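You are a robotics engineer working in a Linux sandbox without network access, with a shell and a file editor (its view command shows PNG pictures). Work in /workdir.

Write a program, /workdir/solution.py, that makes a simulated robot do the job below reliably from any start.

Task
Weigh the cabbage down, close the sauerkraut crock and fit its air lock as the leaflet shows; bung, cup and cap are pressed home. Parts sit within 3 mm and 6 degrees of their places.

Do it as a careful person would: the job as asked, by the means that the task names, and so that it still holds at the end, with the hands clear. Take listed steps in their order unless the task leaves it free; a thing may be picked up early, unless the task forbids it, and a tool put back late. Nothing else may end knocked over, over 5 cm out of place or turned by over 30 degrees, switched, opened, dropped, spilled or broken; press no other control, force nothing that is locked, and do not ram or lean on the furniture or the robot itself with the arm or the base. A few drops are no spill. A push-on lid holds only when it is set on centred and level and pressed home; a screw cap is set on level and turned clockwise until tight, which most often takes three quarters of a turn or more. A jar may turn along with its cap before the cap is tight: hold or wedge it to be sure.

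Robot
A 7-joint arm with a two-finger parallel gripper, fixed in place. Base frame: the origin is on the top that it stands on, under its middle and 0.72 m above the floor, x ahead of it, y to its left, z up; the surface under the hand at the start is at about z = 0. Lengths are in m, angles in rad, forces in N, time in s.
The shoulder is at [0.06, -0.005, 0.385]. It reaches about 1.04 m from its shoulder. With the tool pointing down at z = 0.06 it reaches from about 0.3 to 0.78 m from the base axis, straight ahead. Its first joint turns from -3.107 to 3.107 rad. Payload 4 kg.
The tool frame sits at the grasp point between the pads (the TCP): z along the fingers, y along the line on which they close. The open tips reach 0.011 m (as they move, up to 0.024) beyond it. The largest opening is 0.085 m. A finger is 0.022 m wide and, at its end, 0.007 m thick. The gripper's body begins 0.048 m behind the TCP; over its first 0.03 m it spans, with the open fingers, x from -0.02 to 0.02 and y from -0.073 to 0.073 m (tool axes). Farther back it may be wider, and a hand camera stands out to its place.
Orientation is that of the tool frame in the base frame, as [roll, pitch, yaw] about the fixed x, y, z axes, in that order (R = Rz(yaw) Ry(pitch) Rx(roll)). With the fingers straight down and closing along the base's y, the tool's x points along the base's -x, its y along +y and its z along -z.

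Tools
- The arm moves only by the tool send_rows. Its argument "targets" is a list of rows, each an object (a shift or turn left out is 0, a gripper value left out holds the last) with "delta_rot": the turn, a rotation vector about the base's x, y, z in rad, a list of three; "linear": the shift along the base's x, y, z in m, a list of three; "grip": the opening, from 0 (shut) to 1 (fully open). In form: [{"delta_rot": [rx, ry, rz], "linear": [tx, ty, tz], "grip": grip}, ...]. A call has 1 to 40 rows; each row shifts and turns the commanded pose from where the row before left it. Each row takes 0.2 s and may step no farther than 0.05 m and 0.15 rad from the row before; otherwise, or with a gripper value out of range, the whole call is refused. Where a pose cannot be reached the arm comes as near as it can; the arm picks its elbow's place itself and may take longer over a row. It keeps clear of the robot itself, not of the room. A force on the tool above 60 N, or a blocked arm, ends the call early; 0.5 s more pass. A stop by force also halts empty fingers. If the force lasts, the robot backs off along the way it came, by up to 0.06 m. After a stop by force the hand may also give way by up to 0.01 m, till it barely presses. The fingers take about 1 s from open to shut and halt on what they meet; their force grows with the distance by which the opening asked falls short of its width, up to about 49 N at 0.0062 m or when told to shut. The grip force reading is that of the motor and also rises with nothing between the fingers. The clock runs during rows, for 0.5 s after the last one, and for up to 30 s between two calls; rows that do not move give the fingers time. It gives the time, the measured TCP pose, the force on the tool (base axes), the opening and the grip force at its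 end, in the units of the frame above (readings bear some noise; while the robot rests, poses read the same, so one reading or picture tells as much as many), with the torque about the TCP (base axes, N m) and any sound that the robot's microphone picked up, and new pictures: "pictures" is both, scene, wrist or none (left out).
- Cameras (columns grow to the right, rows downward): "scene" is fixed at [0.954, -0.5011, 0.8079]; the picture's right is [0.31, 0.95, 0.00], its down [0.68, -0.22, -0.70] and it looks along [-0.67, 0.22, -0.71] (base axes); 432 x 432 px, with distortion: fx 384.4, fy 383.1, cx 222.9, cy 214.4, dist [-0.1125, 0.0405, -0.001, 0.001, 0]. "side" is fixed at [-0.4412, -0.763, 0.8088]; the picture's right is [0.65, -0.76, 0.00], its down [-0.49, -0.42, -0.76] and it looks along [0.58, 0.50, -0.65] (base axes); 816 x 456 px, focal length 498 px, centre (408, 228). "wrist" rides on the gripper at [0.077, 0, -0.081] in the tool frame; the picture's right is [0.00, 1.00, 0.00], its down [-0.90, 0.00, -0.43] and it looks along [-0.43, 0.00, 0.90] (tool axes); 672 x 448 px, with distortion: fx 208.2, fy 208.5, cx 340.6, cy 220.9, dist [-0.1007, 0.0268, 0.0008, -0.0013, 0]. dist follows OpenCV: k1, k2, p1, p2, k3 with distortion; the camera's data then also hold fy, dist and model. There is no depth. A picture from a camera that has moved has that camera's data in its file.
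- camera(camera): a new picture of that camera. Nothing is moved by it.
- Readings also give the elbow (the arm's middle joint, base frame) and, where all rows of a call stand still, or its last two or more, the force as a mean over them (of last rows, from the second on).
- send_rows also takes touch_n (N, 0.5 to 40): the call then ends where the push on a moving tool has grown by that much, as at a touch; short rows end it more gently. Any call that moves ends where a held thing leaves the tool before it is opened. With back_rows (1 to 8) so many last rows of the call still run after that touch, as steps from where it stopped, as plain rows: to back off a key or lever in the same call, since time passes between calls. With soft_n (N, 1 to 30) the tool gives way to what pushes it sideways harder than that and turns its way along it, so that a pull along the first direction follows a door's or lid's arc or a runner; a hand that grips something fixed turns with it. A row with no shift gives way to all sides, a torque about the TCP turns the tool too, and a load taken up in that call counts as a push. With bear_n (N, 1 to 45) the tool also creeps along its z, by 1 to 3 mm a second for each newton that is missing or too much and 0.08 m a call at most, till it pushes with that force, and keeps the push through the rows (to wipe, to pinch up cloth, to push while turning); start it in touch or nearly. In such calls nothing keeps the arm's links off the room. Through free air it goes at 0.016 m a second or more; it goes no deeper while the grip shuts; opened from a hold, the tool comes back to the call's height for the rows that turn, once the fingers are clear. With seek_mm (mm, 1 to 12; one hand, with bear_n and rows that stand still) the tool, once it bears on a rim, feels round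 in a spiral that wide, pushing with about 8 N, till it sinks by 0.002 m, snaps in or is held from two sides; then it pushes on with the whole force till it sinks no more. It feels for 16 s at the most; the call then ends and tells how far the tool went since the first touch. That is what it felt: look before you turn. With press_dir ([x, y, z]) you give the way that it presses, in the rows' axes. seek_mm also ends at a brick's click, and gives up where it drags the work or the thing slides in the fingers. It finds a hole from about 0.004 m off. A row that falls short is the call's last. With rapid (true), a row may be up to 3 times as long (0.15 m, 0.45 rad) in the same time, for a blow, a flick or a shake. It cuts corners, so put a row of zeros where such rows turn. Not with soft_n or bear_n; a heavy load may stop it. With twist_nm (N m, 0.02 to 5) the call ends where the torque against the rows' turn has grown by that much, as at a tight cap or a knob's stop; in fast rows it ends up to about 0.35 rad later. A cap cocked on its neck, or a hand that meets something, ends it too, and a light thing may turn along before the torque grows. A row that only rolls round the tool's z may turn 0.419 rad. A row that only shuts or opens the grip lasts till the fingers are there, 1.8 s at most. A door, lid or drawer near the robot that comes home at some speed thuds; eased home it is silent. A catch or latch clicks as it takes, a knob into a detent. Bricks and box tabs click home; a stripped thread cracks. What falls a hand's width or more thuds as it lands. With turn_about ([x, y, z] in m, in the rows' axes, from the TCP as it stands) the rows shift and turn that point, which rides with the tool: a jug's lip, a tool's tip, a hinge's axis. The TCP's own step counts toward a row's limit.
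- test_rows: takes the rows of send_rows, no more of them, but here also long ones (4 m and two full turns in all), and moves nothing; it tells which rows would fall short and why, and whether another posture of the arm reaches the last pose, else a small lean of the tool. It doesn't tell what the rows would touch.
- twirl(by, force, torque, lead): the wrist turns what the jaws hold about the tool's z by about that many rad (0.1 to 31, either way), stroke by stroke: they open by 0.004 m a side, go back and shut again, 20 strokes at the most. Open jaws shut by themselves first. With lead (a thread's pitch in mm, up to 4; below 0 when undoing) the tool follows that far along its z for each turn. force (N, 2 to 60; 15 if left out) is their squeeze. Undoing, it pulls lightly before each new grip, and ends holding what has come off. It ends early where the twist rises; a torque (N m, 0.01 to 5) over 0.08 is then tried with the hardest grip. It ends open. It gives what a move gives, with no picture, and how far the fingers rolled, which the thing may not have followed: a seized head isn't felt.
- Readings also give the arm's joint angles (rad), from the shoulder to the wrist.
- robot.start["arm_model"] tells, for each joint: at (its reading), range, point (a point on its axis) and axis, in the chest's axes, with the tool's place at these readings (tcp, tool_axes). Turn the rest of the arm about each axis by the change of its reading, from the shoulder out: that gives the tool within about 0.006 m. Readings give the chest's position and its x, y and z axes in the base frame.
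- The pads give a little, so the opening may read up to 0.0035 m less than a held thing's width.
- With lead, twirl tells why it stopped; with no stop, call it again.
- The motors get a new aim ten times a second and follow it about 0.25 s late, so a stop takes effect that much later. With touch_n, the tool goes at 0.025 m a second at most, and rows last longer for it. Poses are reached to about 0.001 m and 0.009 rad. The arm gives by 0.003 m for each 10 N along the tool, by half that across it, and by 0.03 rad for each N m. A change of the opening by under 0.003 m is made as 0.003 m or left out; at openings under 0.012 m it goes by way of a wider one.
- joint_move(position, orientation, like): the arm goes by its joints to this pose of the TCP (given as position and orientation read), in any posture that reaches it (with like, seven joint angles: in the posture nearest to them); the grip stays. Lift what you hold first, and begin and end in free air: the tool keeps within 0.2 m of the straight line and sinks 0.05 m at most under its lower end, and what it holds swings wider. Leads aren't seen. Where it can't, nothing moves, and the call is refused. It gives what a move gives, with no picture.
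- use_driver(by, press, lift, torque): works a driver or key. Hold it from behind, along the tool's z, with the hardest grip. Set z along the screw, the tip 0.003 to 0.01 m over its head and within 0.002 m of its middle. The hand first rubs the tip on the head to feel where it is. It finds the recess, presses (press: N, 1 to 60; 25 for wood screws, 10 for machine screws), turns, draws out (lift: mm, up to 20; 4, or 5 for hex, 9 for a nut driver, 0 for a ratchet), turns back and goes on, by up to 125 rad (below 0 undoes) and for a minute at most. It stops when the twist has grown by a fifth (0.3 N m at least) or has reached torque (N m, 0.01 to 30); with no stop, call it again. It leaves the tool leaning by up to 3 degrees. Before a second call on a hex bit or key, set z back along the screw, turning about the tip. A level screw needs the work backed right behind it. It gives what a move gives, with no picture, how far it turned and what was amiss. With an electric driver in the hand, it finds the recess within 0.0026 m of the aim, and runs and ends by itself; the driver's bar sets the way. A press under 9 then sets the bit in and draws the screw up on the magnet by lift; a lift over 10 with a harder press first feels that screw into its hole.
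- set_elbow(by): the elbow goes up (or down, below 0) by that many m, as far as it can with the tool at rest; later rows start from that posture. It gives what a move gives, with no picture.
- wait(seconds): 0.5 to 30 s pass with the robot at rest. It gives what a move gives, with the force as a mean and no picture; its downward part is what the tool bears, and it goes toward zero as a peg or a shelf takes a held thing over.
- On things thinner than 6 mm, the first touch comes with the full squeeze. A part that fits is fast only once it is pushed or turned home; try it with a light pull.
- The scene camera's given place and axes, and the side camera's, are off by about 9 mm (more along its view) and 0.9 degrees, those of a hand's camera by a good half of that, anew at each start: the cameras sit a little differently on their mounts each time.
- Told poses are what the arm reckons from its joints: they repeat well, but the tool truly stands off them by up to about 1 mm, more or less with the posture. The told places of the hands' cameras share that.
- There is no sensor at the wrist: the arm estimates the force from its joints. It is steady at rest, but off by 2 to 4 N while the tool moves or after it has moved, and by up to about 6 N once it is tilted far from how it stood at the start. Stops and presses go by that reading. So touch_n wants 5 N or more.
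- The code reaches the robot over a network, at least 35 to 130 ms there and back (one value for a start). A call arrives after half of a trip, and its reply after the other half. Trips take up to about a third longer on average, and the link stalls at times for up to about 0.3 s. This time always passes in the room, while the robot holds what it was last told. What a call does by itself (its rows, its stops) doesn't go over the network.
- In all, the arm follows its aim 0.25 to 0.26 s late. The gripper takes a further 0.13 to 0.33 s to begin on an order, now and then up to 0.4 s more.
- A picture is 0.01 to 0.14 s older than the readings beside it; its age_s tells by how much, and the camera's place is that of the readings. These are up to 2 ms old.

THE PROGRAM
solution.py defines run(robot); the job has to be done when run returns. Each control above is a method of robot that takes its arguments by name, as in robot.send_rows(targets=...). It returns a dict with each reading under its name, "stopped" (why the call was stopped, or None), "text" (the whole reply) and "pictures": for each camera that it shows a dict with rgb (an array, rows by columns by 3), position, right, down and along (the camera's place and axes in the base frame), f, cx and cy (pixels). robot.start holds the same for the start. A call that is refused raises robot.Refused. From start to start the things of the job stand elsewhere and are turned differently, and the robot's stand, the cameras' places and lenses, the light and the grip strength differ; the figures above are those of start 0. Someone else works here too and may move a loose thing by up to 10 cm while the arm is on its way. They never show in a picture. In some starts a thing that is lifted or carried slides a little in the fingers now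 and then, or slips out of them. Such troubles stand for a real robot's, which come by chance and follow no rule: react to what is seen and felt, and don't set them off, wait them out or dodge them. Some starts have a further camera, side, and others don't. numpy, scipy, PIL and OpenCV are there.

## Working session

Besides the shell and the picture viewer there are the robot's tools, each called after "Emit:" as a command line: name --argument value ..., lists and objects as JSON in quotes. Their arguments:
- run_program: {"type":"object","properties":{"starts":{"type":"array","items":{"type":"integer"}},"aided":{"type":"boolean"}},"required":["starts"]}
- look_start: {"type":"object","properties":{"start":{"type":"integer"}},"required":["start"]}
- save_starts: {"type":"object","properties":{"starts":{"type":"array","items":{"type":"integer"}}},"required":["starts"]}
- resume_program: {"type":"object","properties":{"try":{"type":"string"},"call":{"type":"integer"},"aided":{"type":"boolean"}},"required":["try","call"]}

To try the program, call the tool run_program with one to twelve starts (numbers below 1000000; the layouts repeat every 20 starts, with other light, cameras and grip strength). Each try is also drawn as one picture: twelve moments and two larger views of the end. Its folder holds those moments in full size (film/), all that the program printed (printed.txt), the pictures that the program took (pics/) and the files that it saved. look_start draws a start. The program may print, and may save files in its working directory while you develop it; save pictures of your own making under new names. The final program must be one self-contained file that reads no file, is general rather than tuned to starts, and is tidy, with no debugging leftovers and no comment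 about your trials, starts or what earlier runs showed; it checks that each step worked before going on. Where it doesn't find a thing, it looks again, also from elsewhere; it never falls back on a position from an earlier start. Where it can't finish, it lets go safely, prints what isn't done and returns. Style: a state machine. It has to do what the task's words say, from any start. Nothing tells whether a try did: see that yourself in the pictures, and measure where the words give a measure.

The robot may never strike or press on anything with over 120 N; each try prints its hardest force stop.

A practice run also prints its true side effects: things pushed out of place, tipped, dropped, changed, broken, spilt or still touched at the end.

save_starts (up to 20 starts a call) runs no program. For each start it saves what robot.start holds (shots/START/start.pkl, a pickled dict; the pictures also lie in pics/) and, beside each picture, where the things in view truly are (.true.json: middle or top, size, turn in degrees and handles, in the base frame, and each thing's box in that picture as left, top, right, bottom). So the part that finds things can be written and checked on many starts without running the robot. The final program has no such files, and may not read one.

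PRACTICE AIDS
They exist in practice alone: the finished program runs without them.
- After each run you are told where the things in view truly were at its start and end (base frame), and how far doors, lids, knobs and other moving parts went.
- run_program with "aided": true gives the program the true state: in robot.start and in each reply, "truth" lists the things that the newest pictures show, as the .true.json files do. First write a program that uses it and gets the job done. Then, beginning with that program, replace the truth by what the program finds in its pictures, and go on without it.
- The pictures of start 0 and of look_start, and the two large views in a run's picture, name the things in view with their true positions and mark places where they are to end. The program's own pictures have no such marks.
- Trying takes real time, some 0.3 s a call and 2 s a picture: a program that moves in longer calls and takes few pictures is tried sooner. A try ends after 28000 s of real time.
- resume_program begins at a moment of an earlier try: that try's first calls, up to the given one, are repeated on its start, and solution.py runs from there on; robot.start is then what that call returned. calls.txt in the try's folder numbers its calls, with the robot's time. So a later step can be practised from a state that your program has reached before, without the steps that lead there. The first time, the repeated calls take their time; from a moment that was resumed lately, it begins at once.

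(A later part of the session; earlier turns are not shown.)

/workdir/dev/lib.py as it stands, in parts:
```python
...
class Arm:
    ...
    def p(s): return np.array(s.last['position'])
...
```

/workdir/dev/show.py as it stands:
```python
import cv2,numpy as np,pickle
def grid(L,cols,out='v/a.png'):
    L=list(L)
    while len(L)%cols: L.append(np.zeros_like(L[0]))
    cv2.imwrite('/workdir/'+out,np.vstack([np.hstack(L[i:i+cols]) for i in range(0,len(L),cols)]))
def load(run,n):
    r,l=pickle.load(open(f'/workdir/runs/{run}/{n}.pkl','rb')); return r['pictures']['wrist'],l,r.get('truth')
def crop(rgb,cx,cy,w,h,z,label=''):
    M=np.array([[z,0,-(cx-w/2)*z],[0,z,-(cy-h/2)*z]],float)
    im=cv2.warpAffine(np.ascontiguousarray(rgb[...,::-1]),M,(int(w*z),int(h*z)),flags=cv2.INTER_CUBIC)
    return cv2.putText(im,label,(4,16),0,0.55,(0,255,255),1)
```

Emit:
run_program --starts '[22,24,27,37,25,31]' --aided true

```text
start 22: the program ran to its end; ended at 191 s after 167 calls; force stops 0; side effects: none; picture: runs/004_start22/film.png
truly, at the start (base frame, m): sauerkraut crock middle [0.149, -0.236, 0.09], turned 1.0 degrees; pressing disc middle [0.18, -0.43, 0.035], turned 144.0 degrees; half weight middle [0.009, -0.454, 0.031], turned 97.0 degrees; half weight middle [-0.206, -0.414, 0.031], turned 163.0 degrees; rubber gasket middle [0.355, -0.293, 0.017], turned 1.0 degrees; crock lid middle [-0.197, -0.285, 0.036], turned 1.0 degrees; air lock bell middle [0.603, -0.362, 0.012], turned 92.0 degrees; rubber bung middle [0.391, -0.424, 0.025], turned 6.0 degrees; air lock cup middle [0.312, -0.16, 0.03], turned 16.0 degrees; air lock cap middle [0.513, -0.409, 0.022], turned 147.0 degrees; crock leaflet middle [0.477, 0.06, 0.133],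 turned 4.0 degrees
truly, at the end (base frame, m): sauerkraut crock middle [0.149, -0.236, 0.09], turned 1.0 degrees; pressing disc middle [0.18, -0.43, 0.035], turned 144.0 degrees; half weight middle [0.009, -0.454, 0.031], turned 97.0 degrees; half weight middle [-0.138, -0.435, 0.031], turned 164.0 degrees; rubber gasket middle [0.355, -0.293, 0.017], turned 1.0 degrees; crock lid middle [-0.197, -0.285, 0.036], turned 1.0 degrees; air lock bell middle [0.603, -0.362, 0.012], turned 92.0 degrees; rubber bung middle [0.391, -0.424, 0.025], turned 6.0 degrees; air lock cup middle [0.312, -0.16, 0.03], turned 16.0 degrees; air lock cap middle [0.513, -0.409, 0.022], turned 147.0 degrees; crock leaflet middle [0.477, 0.06, 0.133], turned 4.0 degrees
truly, parts that move: microwave power dial turns from 0 (shut) to 180 (open) degrees: 180 at the start, 180 to 180 on the way, 180 at the end; microwave timer dial turns from 0 (shut) to 300 (open) degrees: 0 at the start, 0 to 0 on the way, 0 at the end; radio tuning knob turns from 0 (shut) to 270 (open) degrees: 0 at the start, 0 to 0 on the way, 0 at the end; radio volume knob turns from 0 (shut) to 270 (open) degrees: 0 at the start, 0 to 0 on the way, 0 at the end

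start 24: the program ran to its end; ended at 174 s after 167 calls; force stops 0; side effects: none; picture: runs/004_start24/film.png
truly, at the start (base frame, m): sauerkraut crock middle [0.165, -0.22, 0.09], turned -1.0 degrees; pressing disc middle [0.013, -0.404, 0.035], turned 50.0 degrees; half weight middle [0.205, -0.388, 0.031], turned 90.0 degrees; half weight middle [-0.165, -0.398, 0.031], turned -162.0 degrees; rubber gasket middle [0.348, -0.237, 0.017], turned -2.0 degrees; crock lid middle [-0.182, -0.26, 0.036], turned -1.0 degrees; air lock bell middle [0.328, -0.431, 0.03], turned 59.0 degrees; rubber bung middle [0.126, -0.456, 0.025], turned 91.0 degrees; air lock cup middle [0.651, -0.261, 0.018], turned 6.0 degrees; air lock cap middle [0.602, -0.367, 0.019], turned 169.0 degrees; crock board middle [0.164, -0.295, 0.017], turned -1.0 degrees
truly, at the end (base frame, m): sauerkraut crock middle [0.165, -0.22, 0.09], turned -1.0 degrees; pressing disc middle [0.013, -0.404, 0.035], turned 50.0 degrees; half weight middle [0.205, -0.388, 0.031], turned 90.0 degrees; half weight middle [-0.165, -0.398, 0.031], turned -162.0 degrees; rubber gasket middle [0.348, -0.237, 0.017], turned -2.0 degrees; crock lid middle [-0.182, -0.26, 0.036], turned -1.0 degrees; air lock bell middle [0.328, -0.431, 0.03], turned 59.0 degrees; rubber bung middle [0.126, -0.456, 0.025], turned 91.0 degrees; air lock cup middle [0.651, -0.261, 0.018], turned 6.0 degrees; air lock cap middle [0.602, -0.367, 0.019], turned 169.0 degrees; crock leaflet middle [0.464, 0.073, 0.133], turned -8.0 degrees
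truly, parts that move: microwave power dial turns from 0 (shut) to 180 (open) degrees: 180 at the start, 180 to 180 on the way, 180 at the end; microwave timer dial turns from 0 (shut) to 300 (open) degrees: 0 at the start, 0 to 0 on the way, 0 at the end

start 27: the program ran to its end; ended at 193 s after 170 calls; force stops 0; side effects: none; picture: runs/004_start27/film.png
truly, at the start (base frame, m): sauerkraut crock middle [0.153, -0.215, 0.09], turned -1.0 degrees; pressing disc middle [-0.033, -0.267, 0.035], turned -1.0 degrees; half weight middle [0.01, -0.44, 0.031], turned 111.0 degrees; half weight middle [-0.229, -0.421, 0.031], turned 139.0 degrees; rubber gasket middle [0.373, -0.238, 0.017], turned 19.0 degrees; crock lid middle [-0.195, -0.255, 0.036], turned -1.0 degrees; air lock bell middle [0.109, -0.431, 0.03], turned -31.0 degrees; rubber bung middle [0.608, -0.261, 0.013], turned -49.0 degrees; air lock cup middle [0.464, -0.441, 0.03], turned 73.0 degrees; air lock cap middle [0.283, -0.413, 0.022], turned -107.0 degrees; crock board middle [0.152, -0.29, 0.017], turned -1.0 degrees
truly, at the end (base frame, m): sauerkraut crock middle [0.153, -0.215, 0.09], turned -1.0 degrees; pressing disc middle [-0.033, -0.267, 0.035], turned -1.0 degrees; half weight middle [0.01, -0.44, 0.031], turned 111.0 degrees; half weight middle [-0.229, -0.421, 0.031], turned 139.0 degrees; rubber gasket middle [0.373, -0.238, 0.017], turned 19.0 degrees; crock lid middle [-0.195, -0.255, 0.036], turned -1.0 degrees; air lock bell middle [0.109, -0.431, 0.03], turned -31.0 degrees; rubber bung middle [0.608, -0.261, 0.013], turned -49.0 degrees; air lock cup middle [0.464, -0.441, 0.03], turned 73.0 degrees; air lock cap middle [0.283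, -0.413, 0.022], turned -107.0 degrees; crock leaflet middle [0.41, 0.021, 0.133], turned 1.0 degrees
truly, parts that move: microwave timer dial turns from 0 (shut) to 300 (open) degrees: 0 at the start, 0 to 0 on the way, 0 at the end; microwave power dial turns from 0 (shut) to 180 (open) degrees: 180 at the start, 180 to 180 on the way, 180 at the end

start 37: the program ran to its end; ended at 194 s after 167 calls; force stops 0; side effects: none; picture: runs/004_start37/film.png
truly, at the start (base frame, m): sauerkraut crock middle [0.163, -0.224, 0.09], turned -2.0 degrees; pressing disc middle [-0.023, -0.275, 0.035], turned -2.0 degrees; half weight middle [-0.001, -0.439, 0.031], turned 174.0 degrees; half weight middle [-0.113, -0.421, 0.031], turned -105.0 degrees; rubber gasket middle [0.414, -0.306, 0.017], turned 95.0 degrees; crock lid middle [-0.185, -0.26, 0.036], turned -2.0 degrees; air lock bell middle [0.252, -0.395, 0.03], turned -34.0 degrees; rubber bung middle [0.637, -0.383, 0.013], turned 112.0 degrees; air lock cup middle [0.382, -0.426, 0.03], turned 75.0 degrees; air lock cap middle [0.564, -0.317, 0.022], turned 178.0 degrees; crock board middle [0.161, -0.299, 0.017], turned -2.0 degrees
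truly, at the end (base frame, m): sauerkraut crock middle [0.163, -0.224, 0.09], turned -2.0 degrees; pressing disc middle [-0.023, -0.275, 0.035], turned -2.0 degrees; half weight middle [-0.001, -0.439, 0.031], turned 174.0 degrees; half weight middle [-0.113, -0.421, 0.031], turned -105.0 degrees; rubber gasket middle [0.414, -0.306, 0.017], turned 95.0 degrees; crock lid middle [-0.185, -0.26, 0.036], turned -2.0 degrees; air lock bell middle [0.252, -0.395, 0.03], turned -34.0 degrees; rubber bung middle [0.637, -0.383, 0.013], turned 112.0 degrees; air lock cup middle [0.382, -0.426, 0.03], turned 75.0 degrees; air lock cap middle [0.564, -0.317, 0.022], turned 178.0 degrees
truly, parts that move: microwave power dial turns from 0 (shut) to 180 (open) degrees: 180 at the start, 180 to 180 on the way, 180 at the end; microwave timer dial turns from 0 (shut) to 300 (open) degrees: 0 at the start, 0 to 0 on the way, 0 at the end

start 25: the program ran to its end; ended at 189 s after 164 calls; force stops 0; side effects: none; picture: runs/004_start25/film.png
truly, at the start (base frame, m): sauerkraut crock middle [0.149, -0.222, 0.09], turned 1.0 degrees; pressing disc middle [-0.036, -0.28, 0.035], turned 1.0 degrees; half weight middle [0.001, -0.405, 0.031], turned 1.0 degrees; half weight middle [-0.148, -0.454, 0.031], turned -23.0 degrees; rubber gasket middle [0.172, -0.407, 0.017], turned 12.0 degrees; crock lid middle [-0.198, -0.272, 0.036], turned 1.0 degrees; air lock bell middle [0.547, -0.269, 0.03], turned 141.0 degrees; rubber bung middle [0.486, -0.383, 0.025], turned 11.0 degrees; air lock cup middle [0.38, -0.264, 0.03], turned 94.0 degrees; air lock cap middle [0.282, -0.289, 0.022], turned -84.0 degrees; crock leaflet middle [0.441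, 0.053, 0.133], turned -14.0 degrees
truly, at the end (base frame, m): sauerkraut crock middle [0.149, -0.222, 0.09], turned 1.0 degrees; pressing disc middle [-0.036, -0.28, 0.035], turned 1.0 degrees; half weight middle [0.001, -0.405, 0.031], turned 1.0 degrees; half weight middle [-0.148, -0.454, 0.031], turned -23.0 degrees; rubber gasket middle [0.172, -0.407, 0.017], turned 12.0 degrees; crock lid middle [-0.198, -0.272, 0.036], turned 1.0 degrees; air lock bell middle [0.547, -0.269, 0.03], turned 141.0 degrees; rubber bung middle [0.486, -0.383, 0.025], turned 11.0 degrees; air lock cup middle [0.38, -0.264, 0.03], turned 94.0 degrees; air lock cap middle [0.282, -0.289, 0.022], turned -84.0 degrees; crock leaflet middle [0.441, 0.053, 0.133], turned -14.0 degrees; crock board middle [0.15, -0.297, 0.017], turned 1.0 degrees
truly, parts that move: microwave power dial turns from 0 (shut) to 180 (open) degrees: 180 at the start, 180 to 180 on the way, 180 at the end; microwave timer dial turns from 0 (shut) to 300 (open) degrees: 0 at the start, 0 to 0 on the way, 0 at the end

start 31: the program ran to its end; ended at 191 s after 164 calls; force stops 0; side effects: none; picture: runs/004_start31/film.png
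truly, at the start (base frame, m): sauerkraut crock middle [0.151, -0.235, 0.09], turned 0.0 degrees; pressing disc middle [-0.034, -0.289, 0.035], turned 0.0 degrees; half weight middle [0.111, -0.392, 0.031], turned 123.0 degrees; half weight middle [-0.049, -0.436, 0.031], turned -76.0 degrees; rubber gasket middle [0.356, -0.296, 0.017], turned 0.0 degrees; crock lid middle [-0.196, -0.278, 0.036], turned 0.0 degrees; air lock bell middle [0.618, -0.314, 0.012], turned 88.0 degrees; rubber bung middle [0.529, -0.446, 0.025], turned 28.0 degrees; air lock cup middle [0.31, -0.162, 0.03], turned -40.0 degrees; air lock cap middle [0.36, -0.455, 0.022], turned 140.0 degrees; crock board middle [0.151, -0.31, 0.017], turned 0.0 degrees
truly, at the end (base frame, m): sauerkraut crock middle [0.151, -0.235, 0.09], turned 0.0 degrees; pressing disc middle [-0.034, -0.289, 0.035], turned 0.0 degrees; half weight middle [0.111, -0.392, 0.031], turned 123.0 degrees; half weight middle [-0.049, -0.436, 0.031], turned -76.0 degrees; rubber gasket middle [0.356, -0.296, 0.017], turned 0.0 degrees; crock lid middle [-0.196, -0.278, 0.036], turned 0.0 degrees; air lock bell middle [0.618, -0.314, 0.012], turned 88.0 degrees; rubber bung middle [0.529, -0.446, 0.025], turned 28.0 degrees; air lock cup middle [0.31, -0.162, 0.03], turned -40.0 degrees; air lock cap middle [0.36, -0.455, 0.022], turned 140.0 degrees
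truly, parts that move: microwave power dial turns from 0 (shut) to 180 (open) degrees: 180 at the start, 180 to 180 on the way, 180 at the end; microwave timer dial turns from 0 (shut) to 300 (open) degrees: 0 at the start, 0 to 0 on the way, 0 at the end; radio tuning knob turns from 0 (shut) to 270 (open) degrees: 0 at the start, 0 to 0 on the way, 0 at the end; radio volume knob turns from 0 (shut) to 270 (open) degrees: 0 at the start, 0 to 0 on the way, 0 at the end
```

```bash
cd /workdir; df -h . | tail -1; du -sh runs; tail -13 runs/004_start22/log.txt; cd dev; python3 - <<'E'
from show import *
grid([crop(load(f'004_start{s}',n)[0]['rgb'],336,180,672,360,0.9,f'{s} {n}') for s in (22,24,27,37,25,31) for n in ('survey1','survey3')],3)
grid([crop(load(f'004_start{s}',n+k)[0]['rgb'],340,243,100,100,3.2,n) for s,n in ((22,'bell'),(24,'cap'),(27,'bung'),(37,'bung'),(22,'cup'),(25,'cup'),(31,'cup'),(37,'cup'),(25,'bung'),(31,'bell')) for k in ('_2','_3')if not(n=='cup' and s in(22,31) and k=='_3')],6,'v/b.png')
E
```

```text
/dev/vda        252G  1.9G   80G   3% /
431M	runs
0 [ 0.  -0.1  0.1] [-3.14, -0.002, -0.588] 176.4
0 [ 0.  -0.1  0.2] [-3.14, -0.002, -0.588] 177.1
0.0003 [ 0.7 -0.5  0.4] [-3.14, -0.004, -0.588] 177.9
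0.0003 [ 0.8 -0.5  0. ] [-3.14, -0.002, -0.588] 178.7
0.0003 [ 0.8 -0.5  0.2] [-3.14, -0.002, -0.588] 179.4
0.001 [ 2.1 -0.7  0.2] [-3.142, -0.002, -0.588] 180.2
-0.0005 [ 2.  -0.6  0.2] [-3.14, -0.002, -0.588] 181.0
-0.0005 [ 0.7 -0.5  0.3] [-3.14, -0.002, -0.588] 181.8
0 [ 0.8 -0.6  0.4] [-3.14, -0.002, -0.588] 182.5
0.6 0.0511 0.1
0.4 0.0343 0.0
0.2 0.0171 0.0
0 0.0 41.3
```

View /workdir/v/a.png

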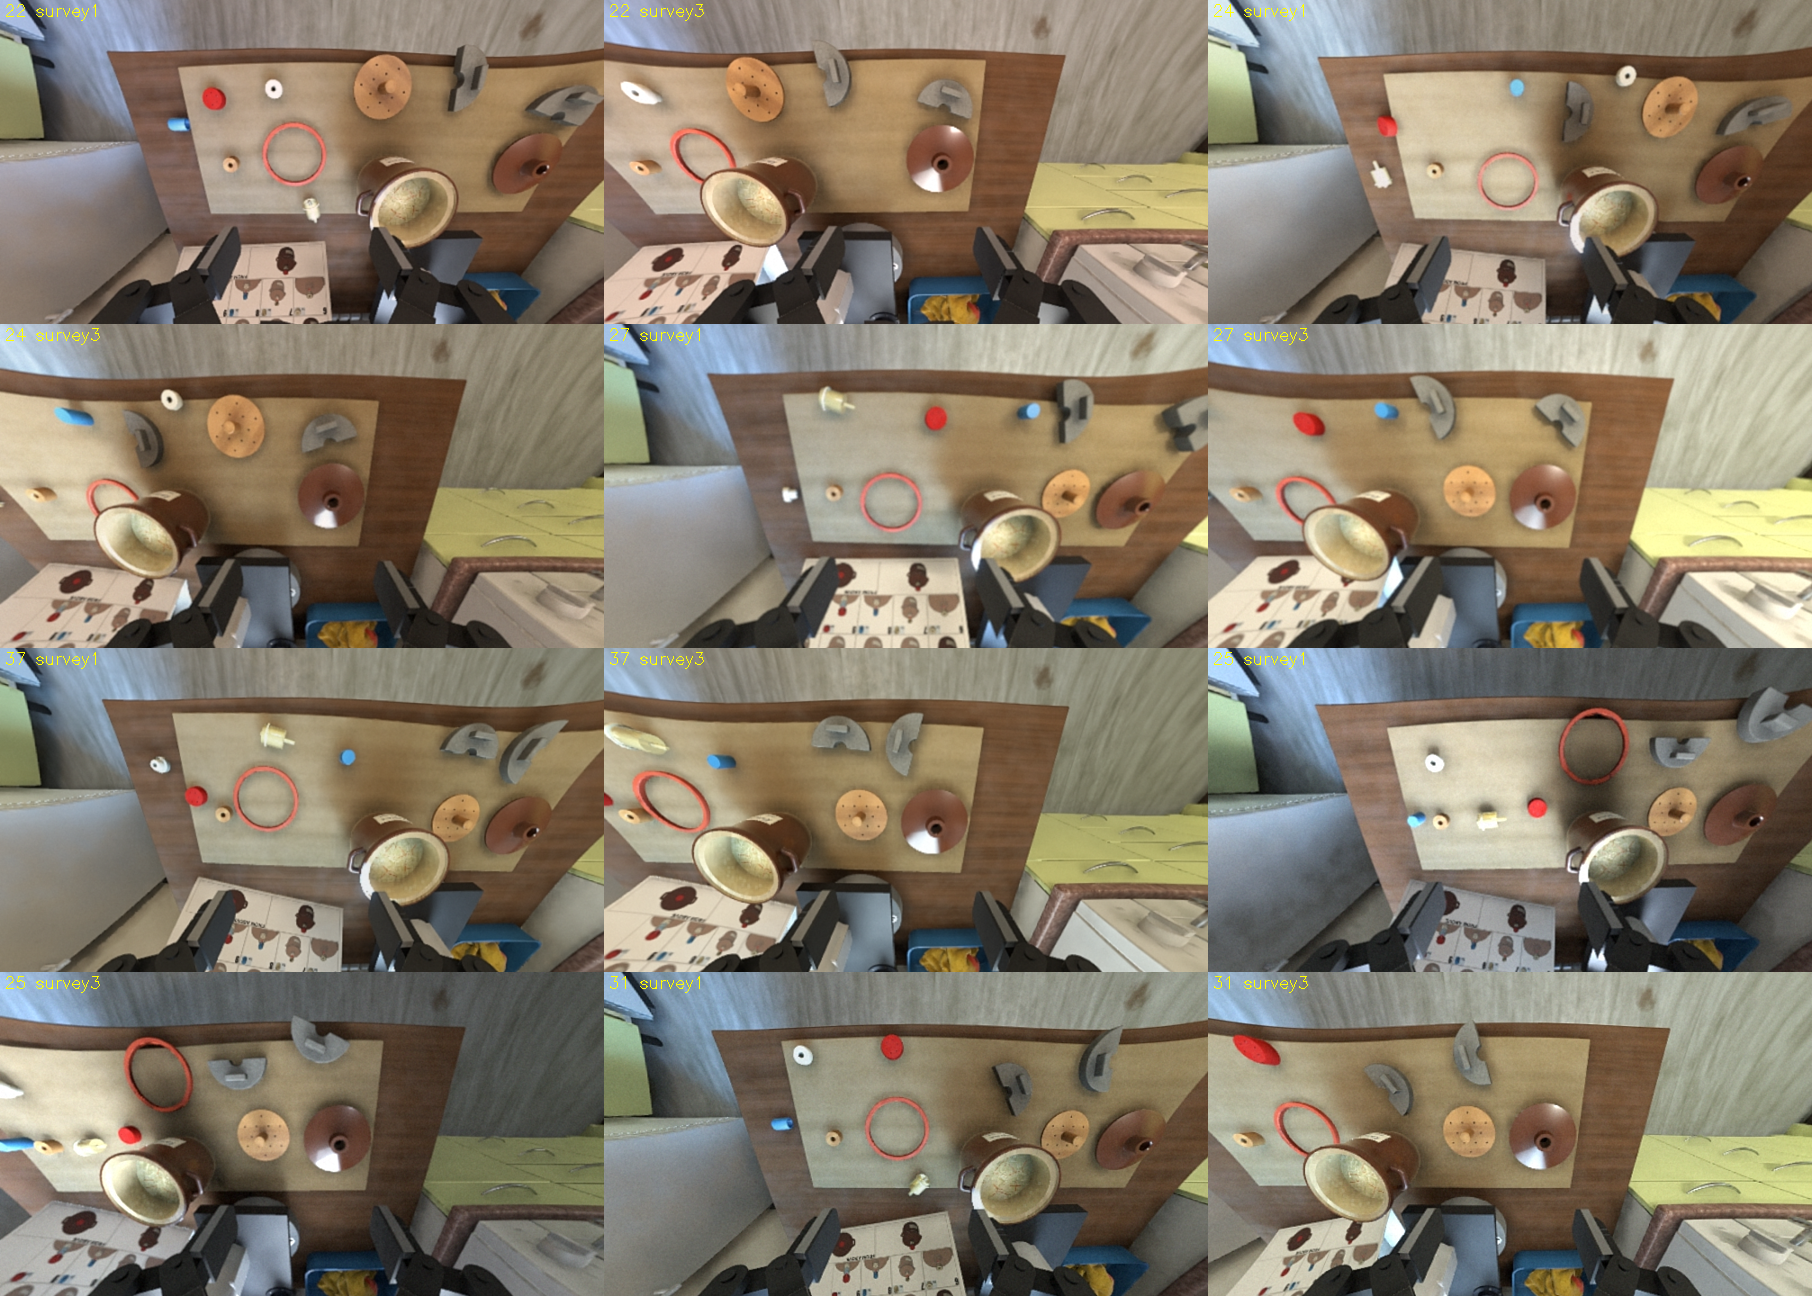

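View /workdir/v/b.png

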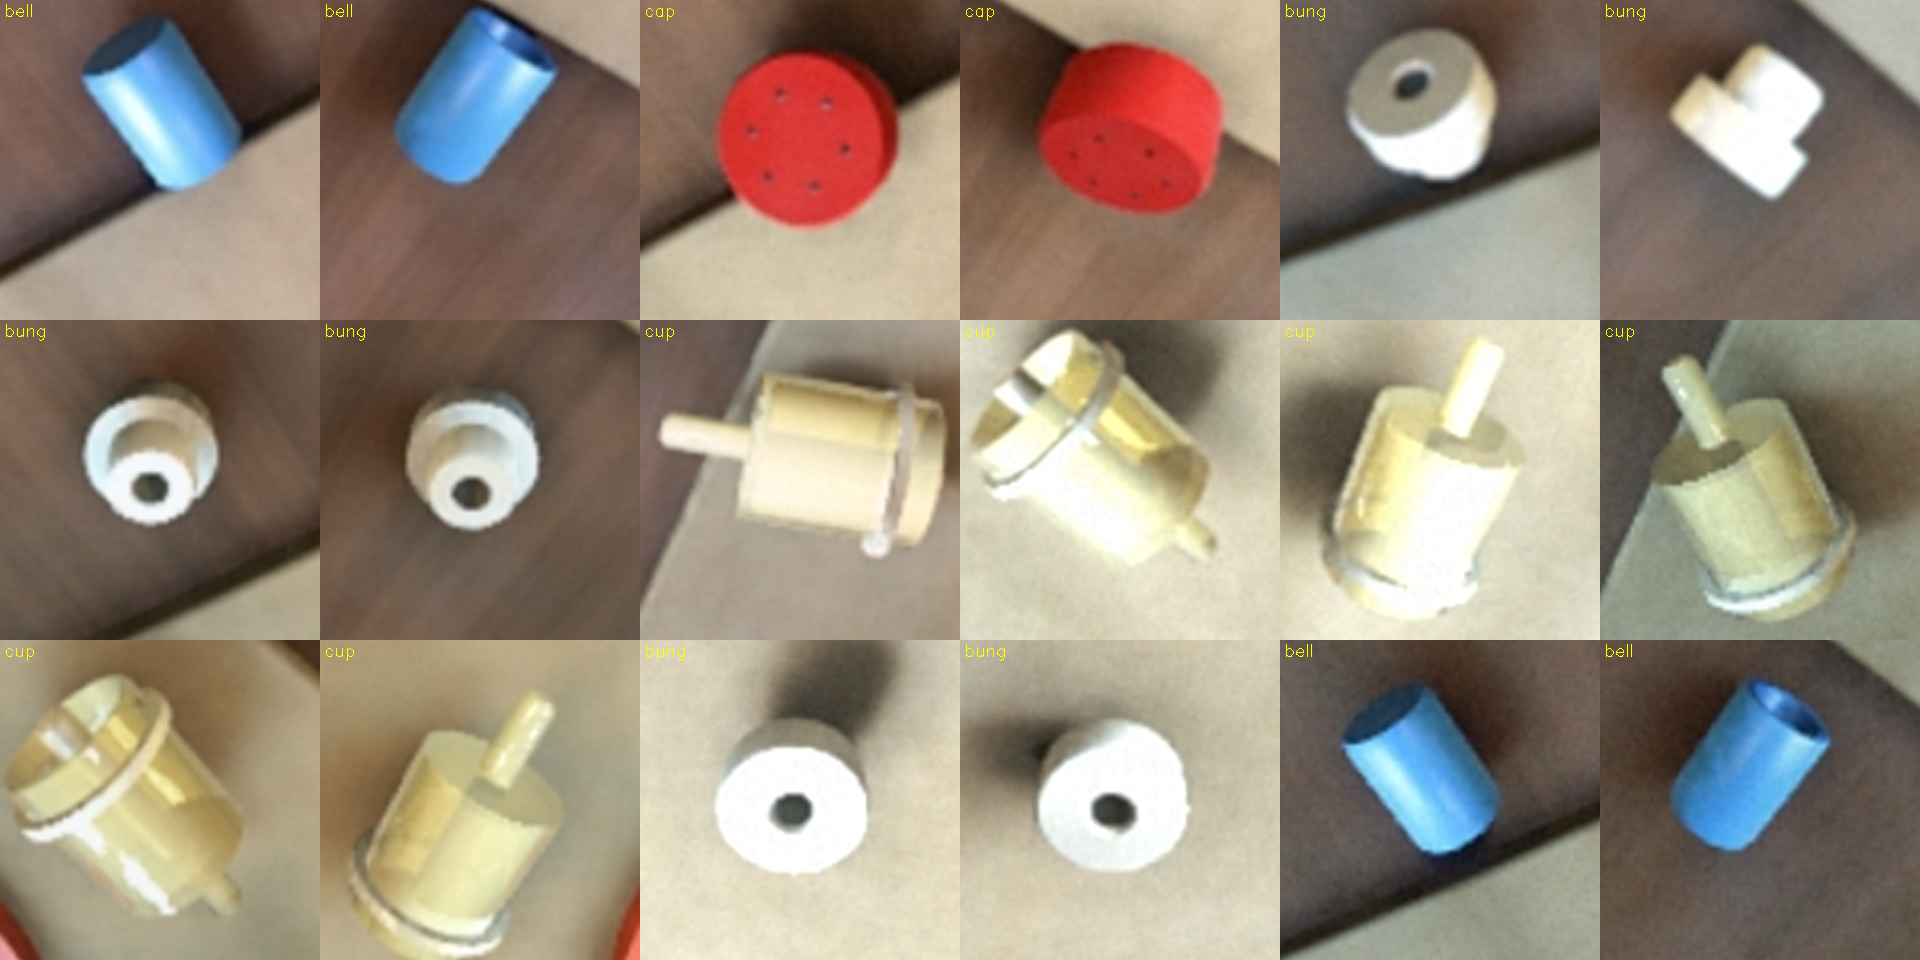

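```bash
cd /workdir/dev; cat > ba.py <<'E'
import sys,glob,os,pickle,cv2,numpy as np
from scipy.spatial.transform import Rotation as Rot
from scipy.optimize import least_squares
def und(p,uv,x=np.zeros(4)):
    K=np.array([[p['f']+x[0],0,p['cx']+x[1]],[0,p['fy']+x[0],p['cy']+x[2]],[0,0,1]])
    n=cv2.undistortPointsIter(uv[:,None].astype(float),K,p['dist']+[x[3],0,0,0,0],None,None,(3,30,1e-9))[:,0]
    n=np.c_[n,np.ones(len(n))]; return n/np.linalg.norm(n,axis=1)[:,None]
for run in sys.argv[1:]:
    F=sorted(f for f in glob.glob(f'../runs/{run}/*.pkl') if 'grip' not in f); F.sort(key=os.path.getmtime)
    D=[pickle.load(open(f,'rb')) for f in F]; P=[d[0]['pictures']['wrist'] for d in D]
    o=np.array([Rot.from_euler('xyz',d[1]['orientation']).inv().apply(p['position']-d[1]['position']) for d,p in zip(D,P)])
    Rc=np.mean([Rot.from_euler('xyz',d[1]['orientation']).inv().apply([p['right'],p['down'],p['along']]) for d,p in zip(D,P)],0)
    print(run,o.mean(0).round(5),o.std(0).round(5),Rc[2].round(4),P[0]['f'],P[0]['cx'],P[0]['cy'],P[0]['dist'])
    sift=cv2.SIFT_create(1200,contrastThreshold=0.015); m=np.full((448,672),255,np.uint8); m[300:]=0; m[245:,180:280]=0;m[245:,390:490]=0
    KP=[sift.detectAndCompute(cv2.cvtColor(p['rgb'],cv2.COLOR_RGB2GRAY),m) for p in P]
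    M=[]
    for i in range(len(P)):
        for j in range(i+1,min(len(P),i+4)):
            ms=[a for a,b in cv2.BFMatcher().knnMatch(KP[i][1],KP[j][1],k=2) if a.distance<0.7*b.distance]
            if len(ms)>8 and np.linalg.norm(P[i]['position']-P[j]['position'])>0.03: M.append((i,j,np.array([KP[i][0][a.queryIdx].pt for a in ms])-0.25,np.array([KP[j][0][a.trainIdx].pt for a in ms])-0.25))
    def res(x):
        Q=Rot.from_rotvec(x[3:6]*1e-3).as_matrix(); out=[]; y=x[6:]*[1,1,1,1e-3] if len(x)>6 else np.zeros(4)
        for i,j,a,b in M:
            r=[]
            for p,uv in((P[i],a),(P[j],b)):
                C=np.array([p['right'],p['down'],p['along']]).T
                r.append((p['position']+C@x[:3]*1e-3,und(p,uv,y)@(C@Q).T))
            t=r[1][0]-r[0][0];t/=np.linalg.norm(t); n1=np.cross(t,r[0][1]);n2=np.cross(t,r[1][1])
            out.append(208*(n1*r[1][1]).sum(1)/np.sqrt((n1**2+n2**2).sum(1)))
        return np.concatenate(out)
    s=least_squares(res,np.zeros(6),loss='cauchy',f_scale=2,diff_step=None)
    s=least_squares(res,s.x,loss='cauchy',f_scale=0.3); print(s.x.round(2),np.median(abs(s.fun)).round(3),len(s.fun))
    s2=least_squares(res,np.r_[s.x,0,0,0,0],loss='cauchy',f_scale=0.3); print(s2.x.round(2),np.median(abs(s2.fun)).round(3))
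    np.save(f'../runs/{run}/he.npy',s2.x)
E
python3 ba.py 003_start0 004_start22 004_start24 004_start27 004_start37
```

```text
003_start0 [ 7.740e-02  3.000e-05 -8.088e-02] [0.00022 0.0002  0.00016] [-4.302e-01 -3.000e-04  9.027e-01] 208.2 340.6 220.9 [-0.1007  0.0268  0.0008 -0.0013  0.    ]
[  5.13  16.77 -38.     8.63   4.32  -2.37] 0.46 924
[ 5.800e+00  1.683e+01 -3.769e+01  1.048e+01  1.240e+00 -2.110e+00
  1.000e-02 -4.400e-01 -6.000e-01  3.720e+00] 0.436
004_start22 [ 7.746e-02 -8.000e-05 -8.094e-02] [0.00016 0.00017 0.00017] [-0.4304 -0.001   0.9026] 208.2 340.6 220.9 [-0.1007  0.0268  0.0008 -0.0013  0.    ]
[ 0.31  6.39 -6.69 -4.61  6.78 -2.36] 0.268 4016
[ 0.03  7.47 -8.31 -2.34  5.18 -2.88 -0.31 -0.63 -0.4   1.25] 0.268
004_start24 [ 7.747e-02 -6.000e-05 -8.093e-02] [0.00015 0.00019 0.00015] [-0.4303  0.001   0.9027] 208.2 340.6 220.9 [-0.1007  0.0268  0.0008 -0.0013  0.    ]
[ -0.8    5.84 -14.36  -7.17  -2.94  -4.83] 0.488 3011
[-0.79  3.52 -9.83 -8.85 -3.59 -5.22  0.97 -0.12  0.9   2.87] 0.481
004_start27 [ 7.746e-02 -9.000e-05 -8.095e-02] [0.00016 0.00016 0.00018] [-4.305e-01 -4.000e-04  9.026e-01] 208.2 340.6 220.9 [-0.1007  0.0268  0.0008 -0.0013  0.    ]
[ 2.5   1.28  9.07 -7.85  0.43 -4.89] 0.296 3228
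[ 2.39  4.66  0.36 -8.58 -0.01 -5.15  0.75 -0.24  0.55  2.77] 0.291
004_start37 [ 7.748e-02 -7.000e-05 -8.096e-02] [0.00016 0.00018 0.00017] [-4.298e-01  3.000e-04  9.029e-01] 208.2 340.6 220.9 [-0.1007  0.0268  0.0008 -0.0013  0.    ]
[ 1.72 -3.05  2.76  1.93  7.02 -5.83] 0.281 3441
[ 1.69 -3.33  3.55  2.44  6.73 -5.85 -0.21 -0.1  -0.06  0.28] 0.281
```

```bash
mkdir -p /workdir/src; cd /workdir/src; cat > s1_geometry.py <<'E'
import itertools
from dataclasses import dataclass

import cv2
import numpy as np
from scipy import ndimage
from scipy.spatial.transform import Rotation

MM = 1e-3
DEG = np.pi / 180
X, Y, Z = np.eye(3)


# --------------------------------------------------------------------------
# Poses (4 x 4 matrices)
# --------------------------------------------------------------------------

def unit(vectors):
    return vectors / np.maximum(np.linalg.norm(vectors, axis=-1, keepdims=True), 1e-12)


def heading(angle):
    return np.array([np.cos(angle), np.sin(angle), 0.0])


def bearing(vector):
    return np.arctan2(vector[1], vector[0])


def turn(vector):
    return cv2.Rodrigues(np.asarray(vector, float))[0]


def turn_between(start, end):
    """The rotation vector, in base axes, from one pose to another."""
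    return Rotation.from_matrix(end[:3, :3] @ start[:3, :3].T).as_rotvec()


def pose_at(position=(0, 0, 0), axes=np.eye(3)):
    pose = np.eye(4)
    pose[:3, :3], pose[:3, 3] = axes, position
    return pose


def inverse(pose):
    return pose_at(-pose[:3, :3].T @ pose[:3, 3], pose[:3, :3].T)


def apply(pose, points):
    return points @ pose[:3, :3].T + pose[:3, 3]


def shifted(pose, shift):
    return pose_at(pose[:3, 3] + shift, pose[:3, :3])


def turned(pose, vector, pivot):
    axes = turn(vector)
    return pose_at(pivot - axes @ pivot, axes) @ pose


def blend(start, end, share):
    return pose_at(start[:3, 3] + share * (end[:3, 3] - start[:3, 3]),
                   turn(share * turn_between(start, end)) @ start[:3, :3])


def tilt(pose):
    return np.arccos(np.clip(pose[2, 2], -1, 1))


def pointing_down(position, yaw):
    """A tool pose with the fingers down and the camera on the side of yaw."""
    return pose_at(position, np.column_stack([heading(yaw), heading(yaw - np.pi / 2), -Z]))


def spaced(start, end, step):
    """Evenly spaced points between two points, the ends left out."""
    start, end = np.asarray(start, float), np.asarray(end, float)
    count = max(1, round(np.linalg.norm(end - start) / step))
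    return start + (np.arange(count)[:, None] + 0.5) / count * (end - start)


# --------------------------------------------------------------------------
# Shapes
# --------------------------------------------------------------------------

class Outline:
    """A closed anticlockwise polygon, given in mm."""

    CELL = 0.25 * MM

    def __init__(self, corners):
        self.corners = np.array(corners, float) * MM
        self.sides = list(zip(self.corners, np.roll(self.corners, -1, axis=0)))
        along = unit(np.roll(self.corners, -1, axis=0) - self.corners)
        self.sharp = self.corners[(along * np.roll(along, 1, axis=0)).sum(1) < np.cos(40 * DEG)]
        self.origin = self.corners.min(0) - 2 * self.CELL
        cells = np.round((self.corners - self.origin) / self.CELL).astype(np.int32)
        filled = cv2.fillPoly(np.zeros(cells.max(0)[::-1] + 3, np.uint8), [cells], 1)
        self.filled = cv2.erode(filled, np.ones((3, 3), np.uint8)) > 0

    def contains(self, first, second):
        rows, columns = self.filled.shape
        column = np.clip((first - self.origin[0]) / self.CELL + 0.5, 0, columns - 1).astype(int)
        row = np.clip((second - self.origin[1]) / self.CELL + 0.5, 0, rows - 1).astype(int)
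        return self.filled[row, column]


class Lathe:
    """A solid of revolution about z, from its (radius, height) outline in mm."""

    def __init__(self, corners):
        self.outline = Outline(corners)

    def contains(self, points):
        return self.outline.contains(np.hypot(points[..., 0], points[..., 1]), points[..., 2])

    def creases(self, step):
        for radius, height in self.outline.sharp:
            if radius > 0:
                angles = np.linspace(0, 2 * np.pi, max(8, round(2 * np.pi * radius / step)), endpoint=False)
                outward = np.column_stack([np.cos(angles), np.sin(angles), 0 * angles])
                yield radius * outward + height * Z, np.cross(Z, outward)

    def contours(self, eye, step):
        for (r0, z0), (r1, z1) in self.outline.sides:
            if z1 - z0 < step:
                continue
            cosine = (r0 + (eye[2] - z0) * (r1 - r0) / (z1 - z0)) / max(np.hypot(*eye[:2]), 1e-9)
            if abs(cosine) < 1:
                for side in (-1, 1):
                    outward = heading(bearing(eye) + side * np.arccos(cosine))
                    yield line(r0 * outward + z0 * Z, r1 * outward + z1 * Z, step)


class Prism:
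    """An (x, y) outline drawn out between two heights, all in mm."""

    def __init__(self, corners, bottom, top):
        self.outline = Outline(corners)
        self.bottom, self.top = bottom * MM, top * MM

    def contains(self, points):
        between = (points[..., 2] > self.bottom + Outline.CELL) & (points[..., 2] < self.top - Outline.CELL)
        return between & self.outline.contains(points[..., 0], points[..., 1])

    def creases(self, step):
        for (start, end), height in itertools.product(self.outline.sides, (self.bottom, self.top)):
            yield line([*start, height], [*end, height], step)
        for corner in self.outline.sharp:
            yield line([*corner, self.bottom], [*corner, self.top], step)

    def contours(self, eye, step):
        return ()


def line(start, end, step):
    points = spaced(start, end, step)
    return points, np.tile(unit(np.subtract(end, start)), (len(points), 1))


def box(x0, x1, y0, y1, z0, z1):
    return Prism([(x0, y0), (x1, y0), (x1, y1), (x0, y1)], z0, z1)


def arc(radius, cut, count):
    """The corners of the part of a circle that lies beyond y = cut."""
    first = np.arcsin(cut / radius)
    return [radius * heading(angle)[:2] for angle in np.linspace(first, np.pi - first, count)]


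class Shape:
    """A union of solids that knows which of its edges an eye can see."""

    def __init__(self, solids, step):
        self.solids, self.step = solids, step * MM
        creases = [crease for solid in solids for crease in solid.creases(self.step)]
        self.points, self.tangents = map(np.vstack, zip(*creases))
        low, high = self.points.min(0), self.points.max(0)
        self.middle, self.height = np.round((low + high) / 2, 4), high[2]
        self.radius = np.linalg.norm((self.points - self.middle)[:, :2], axis=1).max()
        self.reach = np.linalg.norm(self.points - self.middle, axis=1).max()

    def hides(self, points, eye):
        """Whether the shape stands between each point and the eye (own frame)."""
        rays = unit(eye - points)
        nearest = ((self.middle - points) * rays).sum(1)
        spare = self.reach ** 2 + nearest ** 2 - ((self.middle - points) ** 2).sum(1)
        half = np.sqrt(np.maximum(spare, 0))
        first, last = np.maximum(nearest - half, 0.8 * MM), nearest + half
        hidden = (spare > 0) & (last > first)
        lengths = first[hidden, None] + (last - first)[hidden, None] * np.linspace(0, 1, 56) ** 1.4
        samples = points[hidden, None] + rays[hidden, None] * lengths[..., None]
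        hidden[hidden] = np.any([solid.contains(samples).any(1) for solid in self.solids], axis=0)
        return hidden

    def edges(self, eye):
        """Points and tangents of the edges seen from the eye (own frame)."""
        contours = [contour for solid in self.solids for contour in solid.contours(eye, self.step)]
        points, tangents = map(np.vstack, zip((self.points, self.tangents), *contours))
        seen = ~self.hides(points, eye)
        return points[seen], tangents[seen]


E
cat > /workdir/dev/meas.py <<'E'
exec(open('/workdir/src/s1_geometry.py').read())
from show import *
import glob,os
from scipy.optimize import least_squares
class V:
    def __init__(s,run,n):
        s.p,s.l,s.truth=load(run,n); s.run=run;s.n=n;p=s.p
        s.told=pose_at(p['position'],Rotation.from_matrix(np.array([p['right'],p['down'],p['along']]).T).as_matrix())
        s.tool=s.told@inverse(CAM)
        lab=cv2.GaussianBlur(cv2.cvtColor(p['rgb'].astype(np.float32)/255,cv2.COLOR_RGB2Lab),(0,0),0.6)
        s.gx=cv2.Scharr(lab,-1,1,0)/32;s.gy=cv2.Scharr(lab,-1,0,1)/32
    def cam(s,h): return s.told@pose_at(h[:3]*MM,turn(h[3:6]*MM))
    def proj(s,P,h):
        c=apply(inverse(s.cam(h)),P);x=c[...,0]/c[...,2];y=c[...,1]/c[...,2];k1,k2,p1,p2,k3=s.p['dist'];r=x*x+y*y;g=1+r*(k1+r*k2)
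        return np.stack([s.p['f']*(x*g+2*p1*x*y+p2*(r+2*x*x))+s.p['cx'],s.p['fy']*(y*g+p1*(r+2*y*y)+2*p2*x*y)+s.p['cy']],-1)
    def match(s,shape,pose,h,k,mask=True):
        P,T=shape.edges(apply(inverse(pose),s.cam(h)[:3,3]))
        uv=s.proj(apply(pose,P),h);t=unit(s.proj(apply(pose,P+T*1e-4),h)-uv);n=t[:,::-1]*[1,-1]
        o=np.arange(-k,k+.1,.5);q=(uv[:,None]+n[:,None]*o[:,None]).astype(np.float32)
        gx,gy=[cv2.remap(g,q[...,0],q[...,1],cv2.INTER_CUBIC) for g in(s.gx,s.gy)]
        g=np.linalg.norm(gx*n[:,0,None,None]+gy*n[:,1,None,None],axis=-1)
        pk=(g[:,1:-1]>g[:,:-2])&(g[:,1:-1]>=g[:,2:])&(g[:,1:-1]>1.5)
        sc=pk*g[:,1:-1]/(g[:,1:-1]+4)*np.exp(-(o[1:-1]/k*1.5)**2); i=sc.argmax(1)+1;r=np.arange(len(i))
        a,b,c=g[r,i-1],g[r,i],g[r,i+1]; d=o[i]+.25*(a-c)/np.minimum(a-2*b+c,-1e-6)
        ok=sc.max(1)>0
        if mask: ok&=~((uv[:,1]>345)|((uv[:,1]>240)&(abs(uv[:,0]-340)>55)&(abs(uv[:,0]-340)<100+(uv[:,1]-240))))
        return P,uv,n,d,ok
    def plane(s,h,o,a,b,w,hh,px):
        u,v=np.meshgrid(np.arange(-w,w,px),np.arange(hh,-hh,-px));q=s.proj(o+u[...,None]*a*MM+v[...,None]*b*MM,h).astype(np.float32)
        im=cv2.remap(np.ascontiguousarray(s.p['rgb'][...,::-1]),q[...,0],q[...,1],cv2.INTER_CUBIC)
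        return im
a=np.arcsin(0.4302)
CAM=pose_at([0.07747,-0.00007,-0.08095],np.array([[0,1,0],[-np.cos(a),0,-np.sin(a)],[-np.sin(a),0,np.cos(a)]]).T)
def overlay(v,shape,pose,h,size=480,span=None,mask=True,gain=1):
    P,uv,n,d,ok=v.match(shape,pose,h,2.5,mask); c=(uv.max(0)+uv.min(0))/2; w=span or (uv.max(0)-uv.min(0)).max()*1.15; z=size/w
    im=cv2.resize(crop(v.p['rgb'],*c,w,w,z,v.run[-2:]+v.n),(size,size)); im=cv2.convertScaleAbs(im,alpha=gain)
    for q,o,e in zip((uv-c+w/2)*z,ok,d): cv2.circle(im,tuple(np.round(q*8).astype(int)),8,(0,255,0) if o and abs(e)<.8 else (255,0,255),-1,cv2.LINE_AA,3)
    return im
E
cd ../dev; cat > m1.py <<'E'
from meas import *
# hand-eye from gasket, disc and lid outer circles
gas=lambda g:Shape([Lathe([(g[0],0),(g[1],0),(g[1],10),(g[0],10)])],4)
for s in (22,24,27,37,25,31):
    run=f'004_start{s}'; Vs=[V(run,os.path.basename(f)[:-4]) for f in sorted(glob.glob(f'../runs/{run}/gasket*.pkl')+glob.glob(f'../runs/{run}/survey[01].pkl')+glob.glob(f'../runs/{run}/crock[23].pkl'))]
    t=[t for t in Vs[-1].truth if 'gasket' in t['name']][0]
    try:
        h=np.load(f'../runs/{run}/he.npy')[:6]; zz=CAM[2,:3]; h[:3]-=zz*(h[:3]@zz)
    except Exception: h=np.zeros(6)
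    x=np.r_[h,np.array(t['centre'][:2])*1e3,61.5,69.5]
    for k in (12,10,8,6,5,4,3,2.5,2.5):
        sh=gas(x[8:]); po=lambda x:pose_at([x[6]*MM,x[7]*MM,0.012]); M=[v.match(sh,po(x),x,k) for v in Vs]; x0=x.copy()
        def res(x):
            o=[]
            for v,(P,uv,n,d,ok) in zip(Vs,M):
                r=np.hypot(P[:,0],P[:,1]); f=np.where(r<0.065,x[8]/x0[8],x[9]/x0[9]); Q=P*np.c_[f,f,f*0+1]
                o.append((((v.proj(apply(po(x),Q),x)-uv)*n).sum(1)-d)[ok])
            return np.r_[np.concatenate(o),x[3:6]/20,np.repeat((x[8:]-[61.5,69.5])*(3 if k>4 else 0),50)]
        r=least_squares(res,x,loss='cauchy',f_scale=k/6);x=r.x
    print(s,x.round(2),t['centre'],np.median(abs(r.fun)).round(2)); np.save(f'../runs/{run}/he2.npy',x[:6])
L=[]
for s in (22,27,37):
    run=f'004_start{s}';h=np.load(f'../runs/{run}/he2.npy');v=V(run,'gasket_2')
    row=[]
    for v in (v,V(run,'grip0.4')):
        im=v.plane(h,apply(v.tool,np.array([0.011,0,-0.005])),v.tool[:3,1],v.tool[:3,2],60,30,0.125);im=cv2.convertScaleAbs(im,alpha=1.8)
        for y in range(-60,61,10): cv2.line(im,((y+60)*8,0),((y+60)*8,480),(0,160,0),1)
        for z in range(-30,26,10): cv2.line(im,(0,(25-z)*8),(960,(25-z)*8),(0,160,0) if z else (0,0,255),1)
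        L.append(im)
grid(L[:4],2)
E
python3 m1.py
```

```text
22 [-3.5000e-01  4.6200e+00 -3.7100e+00 -4.7800e+00  1.0350e+01 -2.9600e+00
  3.5510e+02 -2.9322e+02  6.0890e+01  6.9330e+01] [0.355, -0.293, 0.017] 0.27
24 [  -0.89   -0.46   -1.26   -6.41   -2.59   -4.34  347.06 -235.92   60.95
   69.35] [0.348, -0.237, 0.017] 0.3
27 [   1.95    2.02    3.65   -6.81    2.72   -4.44  372.82 -237.64   60.77
   69.41] [0.373, -0.238, 0.017] 0.25
37 [ 2.2900e+00 -3.6300e+00  5.4000e-01 -3.6000e-01  6.4300e+00 -7.1800e+00
  4.1416e+02 -3.0641e+02  6.0930e+01  6.9450e+01] [0.414, -0.306, 0.017] 0.24
25 [ 3.3700e+00  1.9700e+00 -7.0000e-02  1.2000e+00 -6.2100e+00  9.5000e-01
  1.7209e+02 -4.0769e+02  6.1010e+01  6.9170e+01] [0.172, -0.407, 0.017] 0.33
31 [   3.82   -0.89   -4.2    -2.58    4.31   -3.74  355.97 -295.21   60.91
   69.21] [0.356, -0.296, 0.017] 0.29
```

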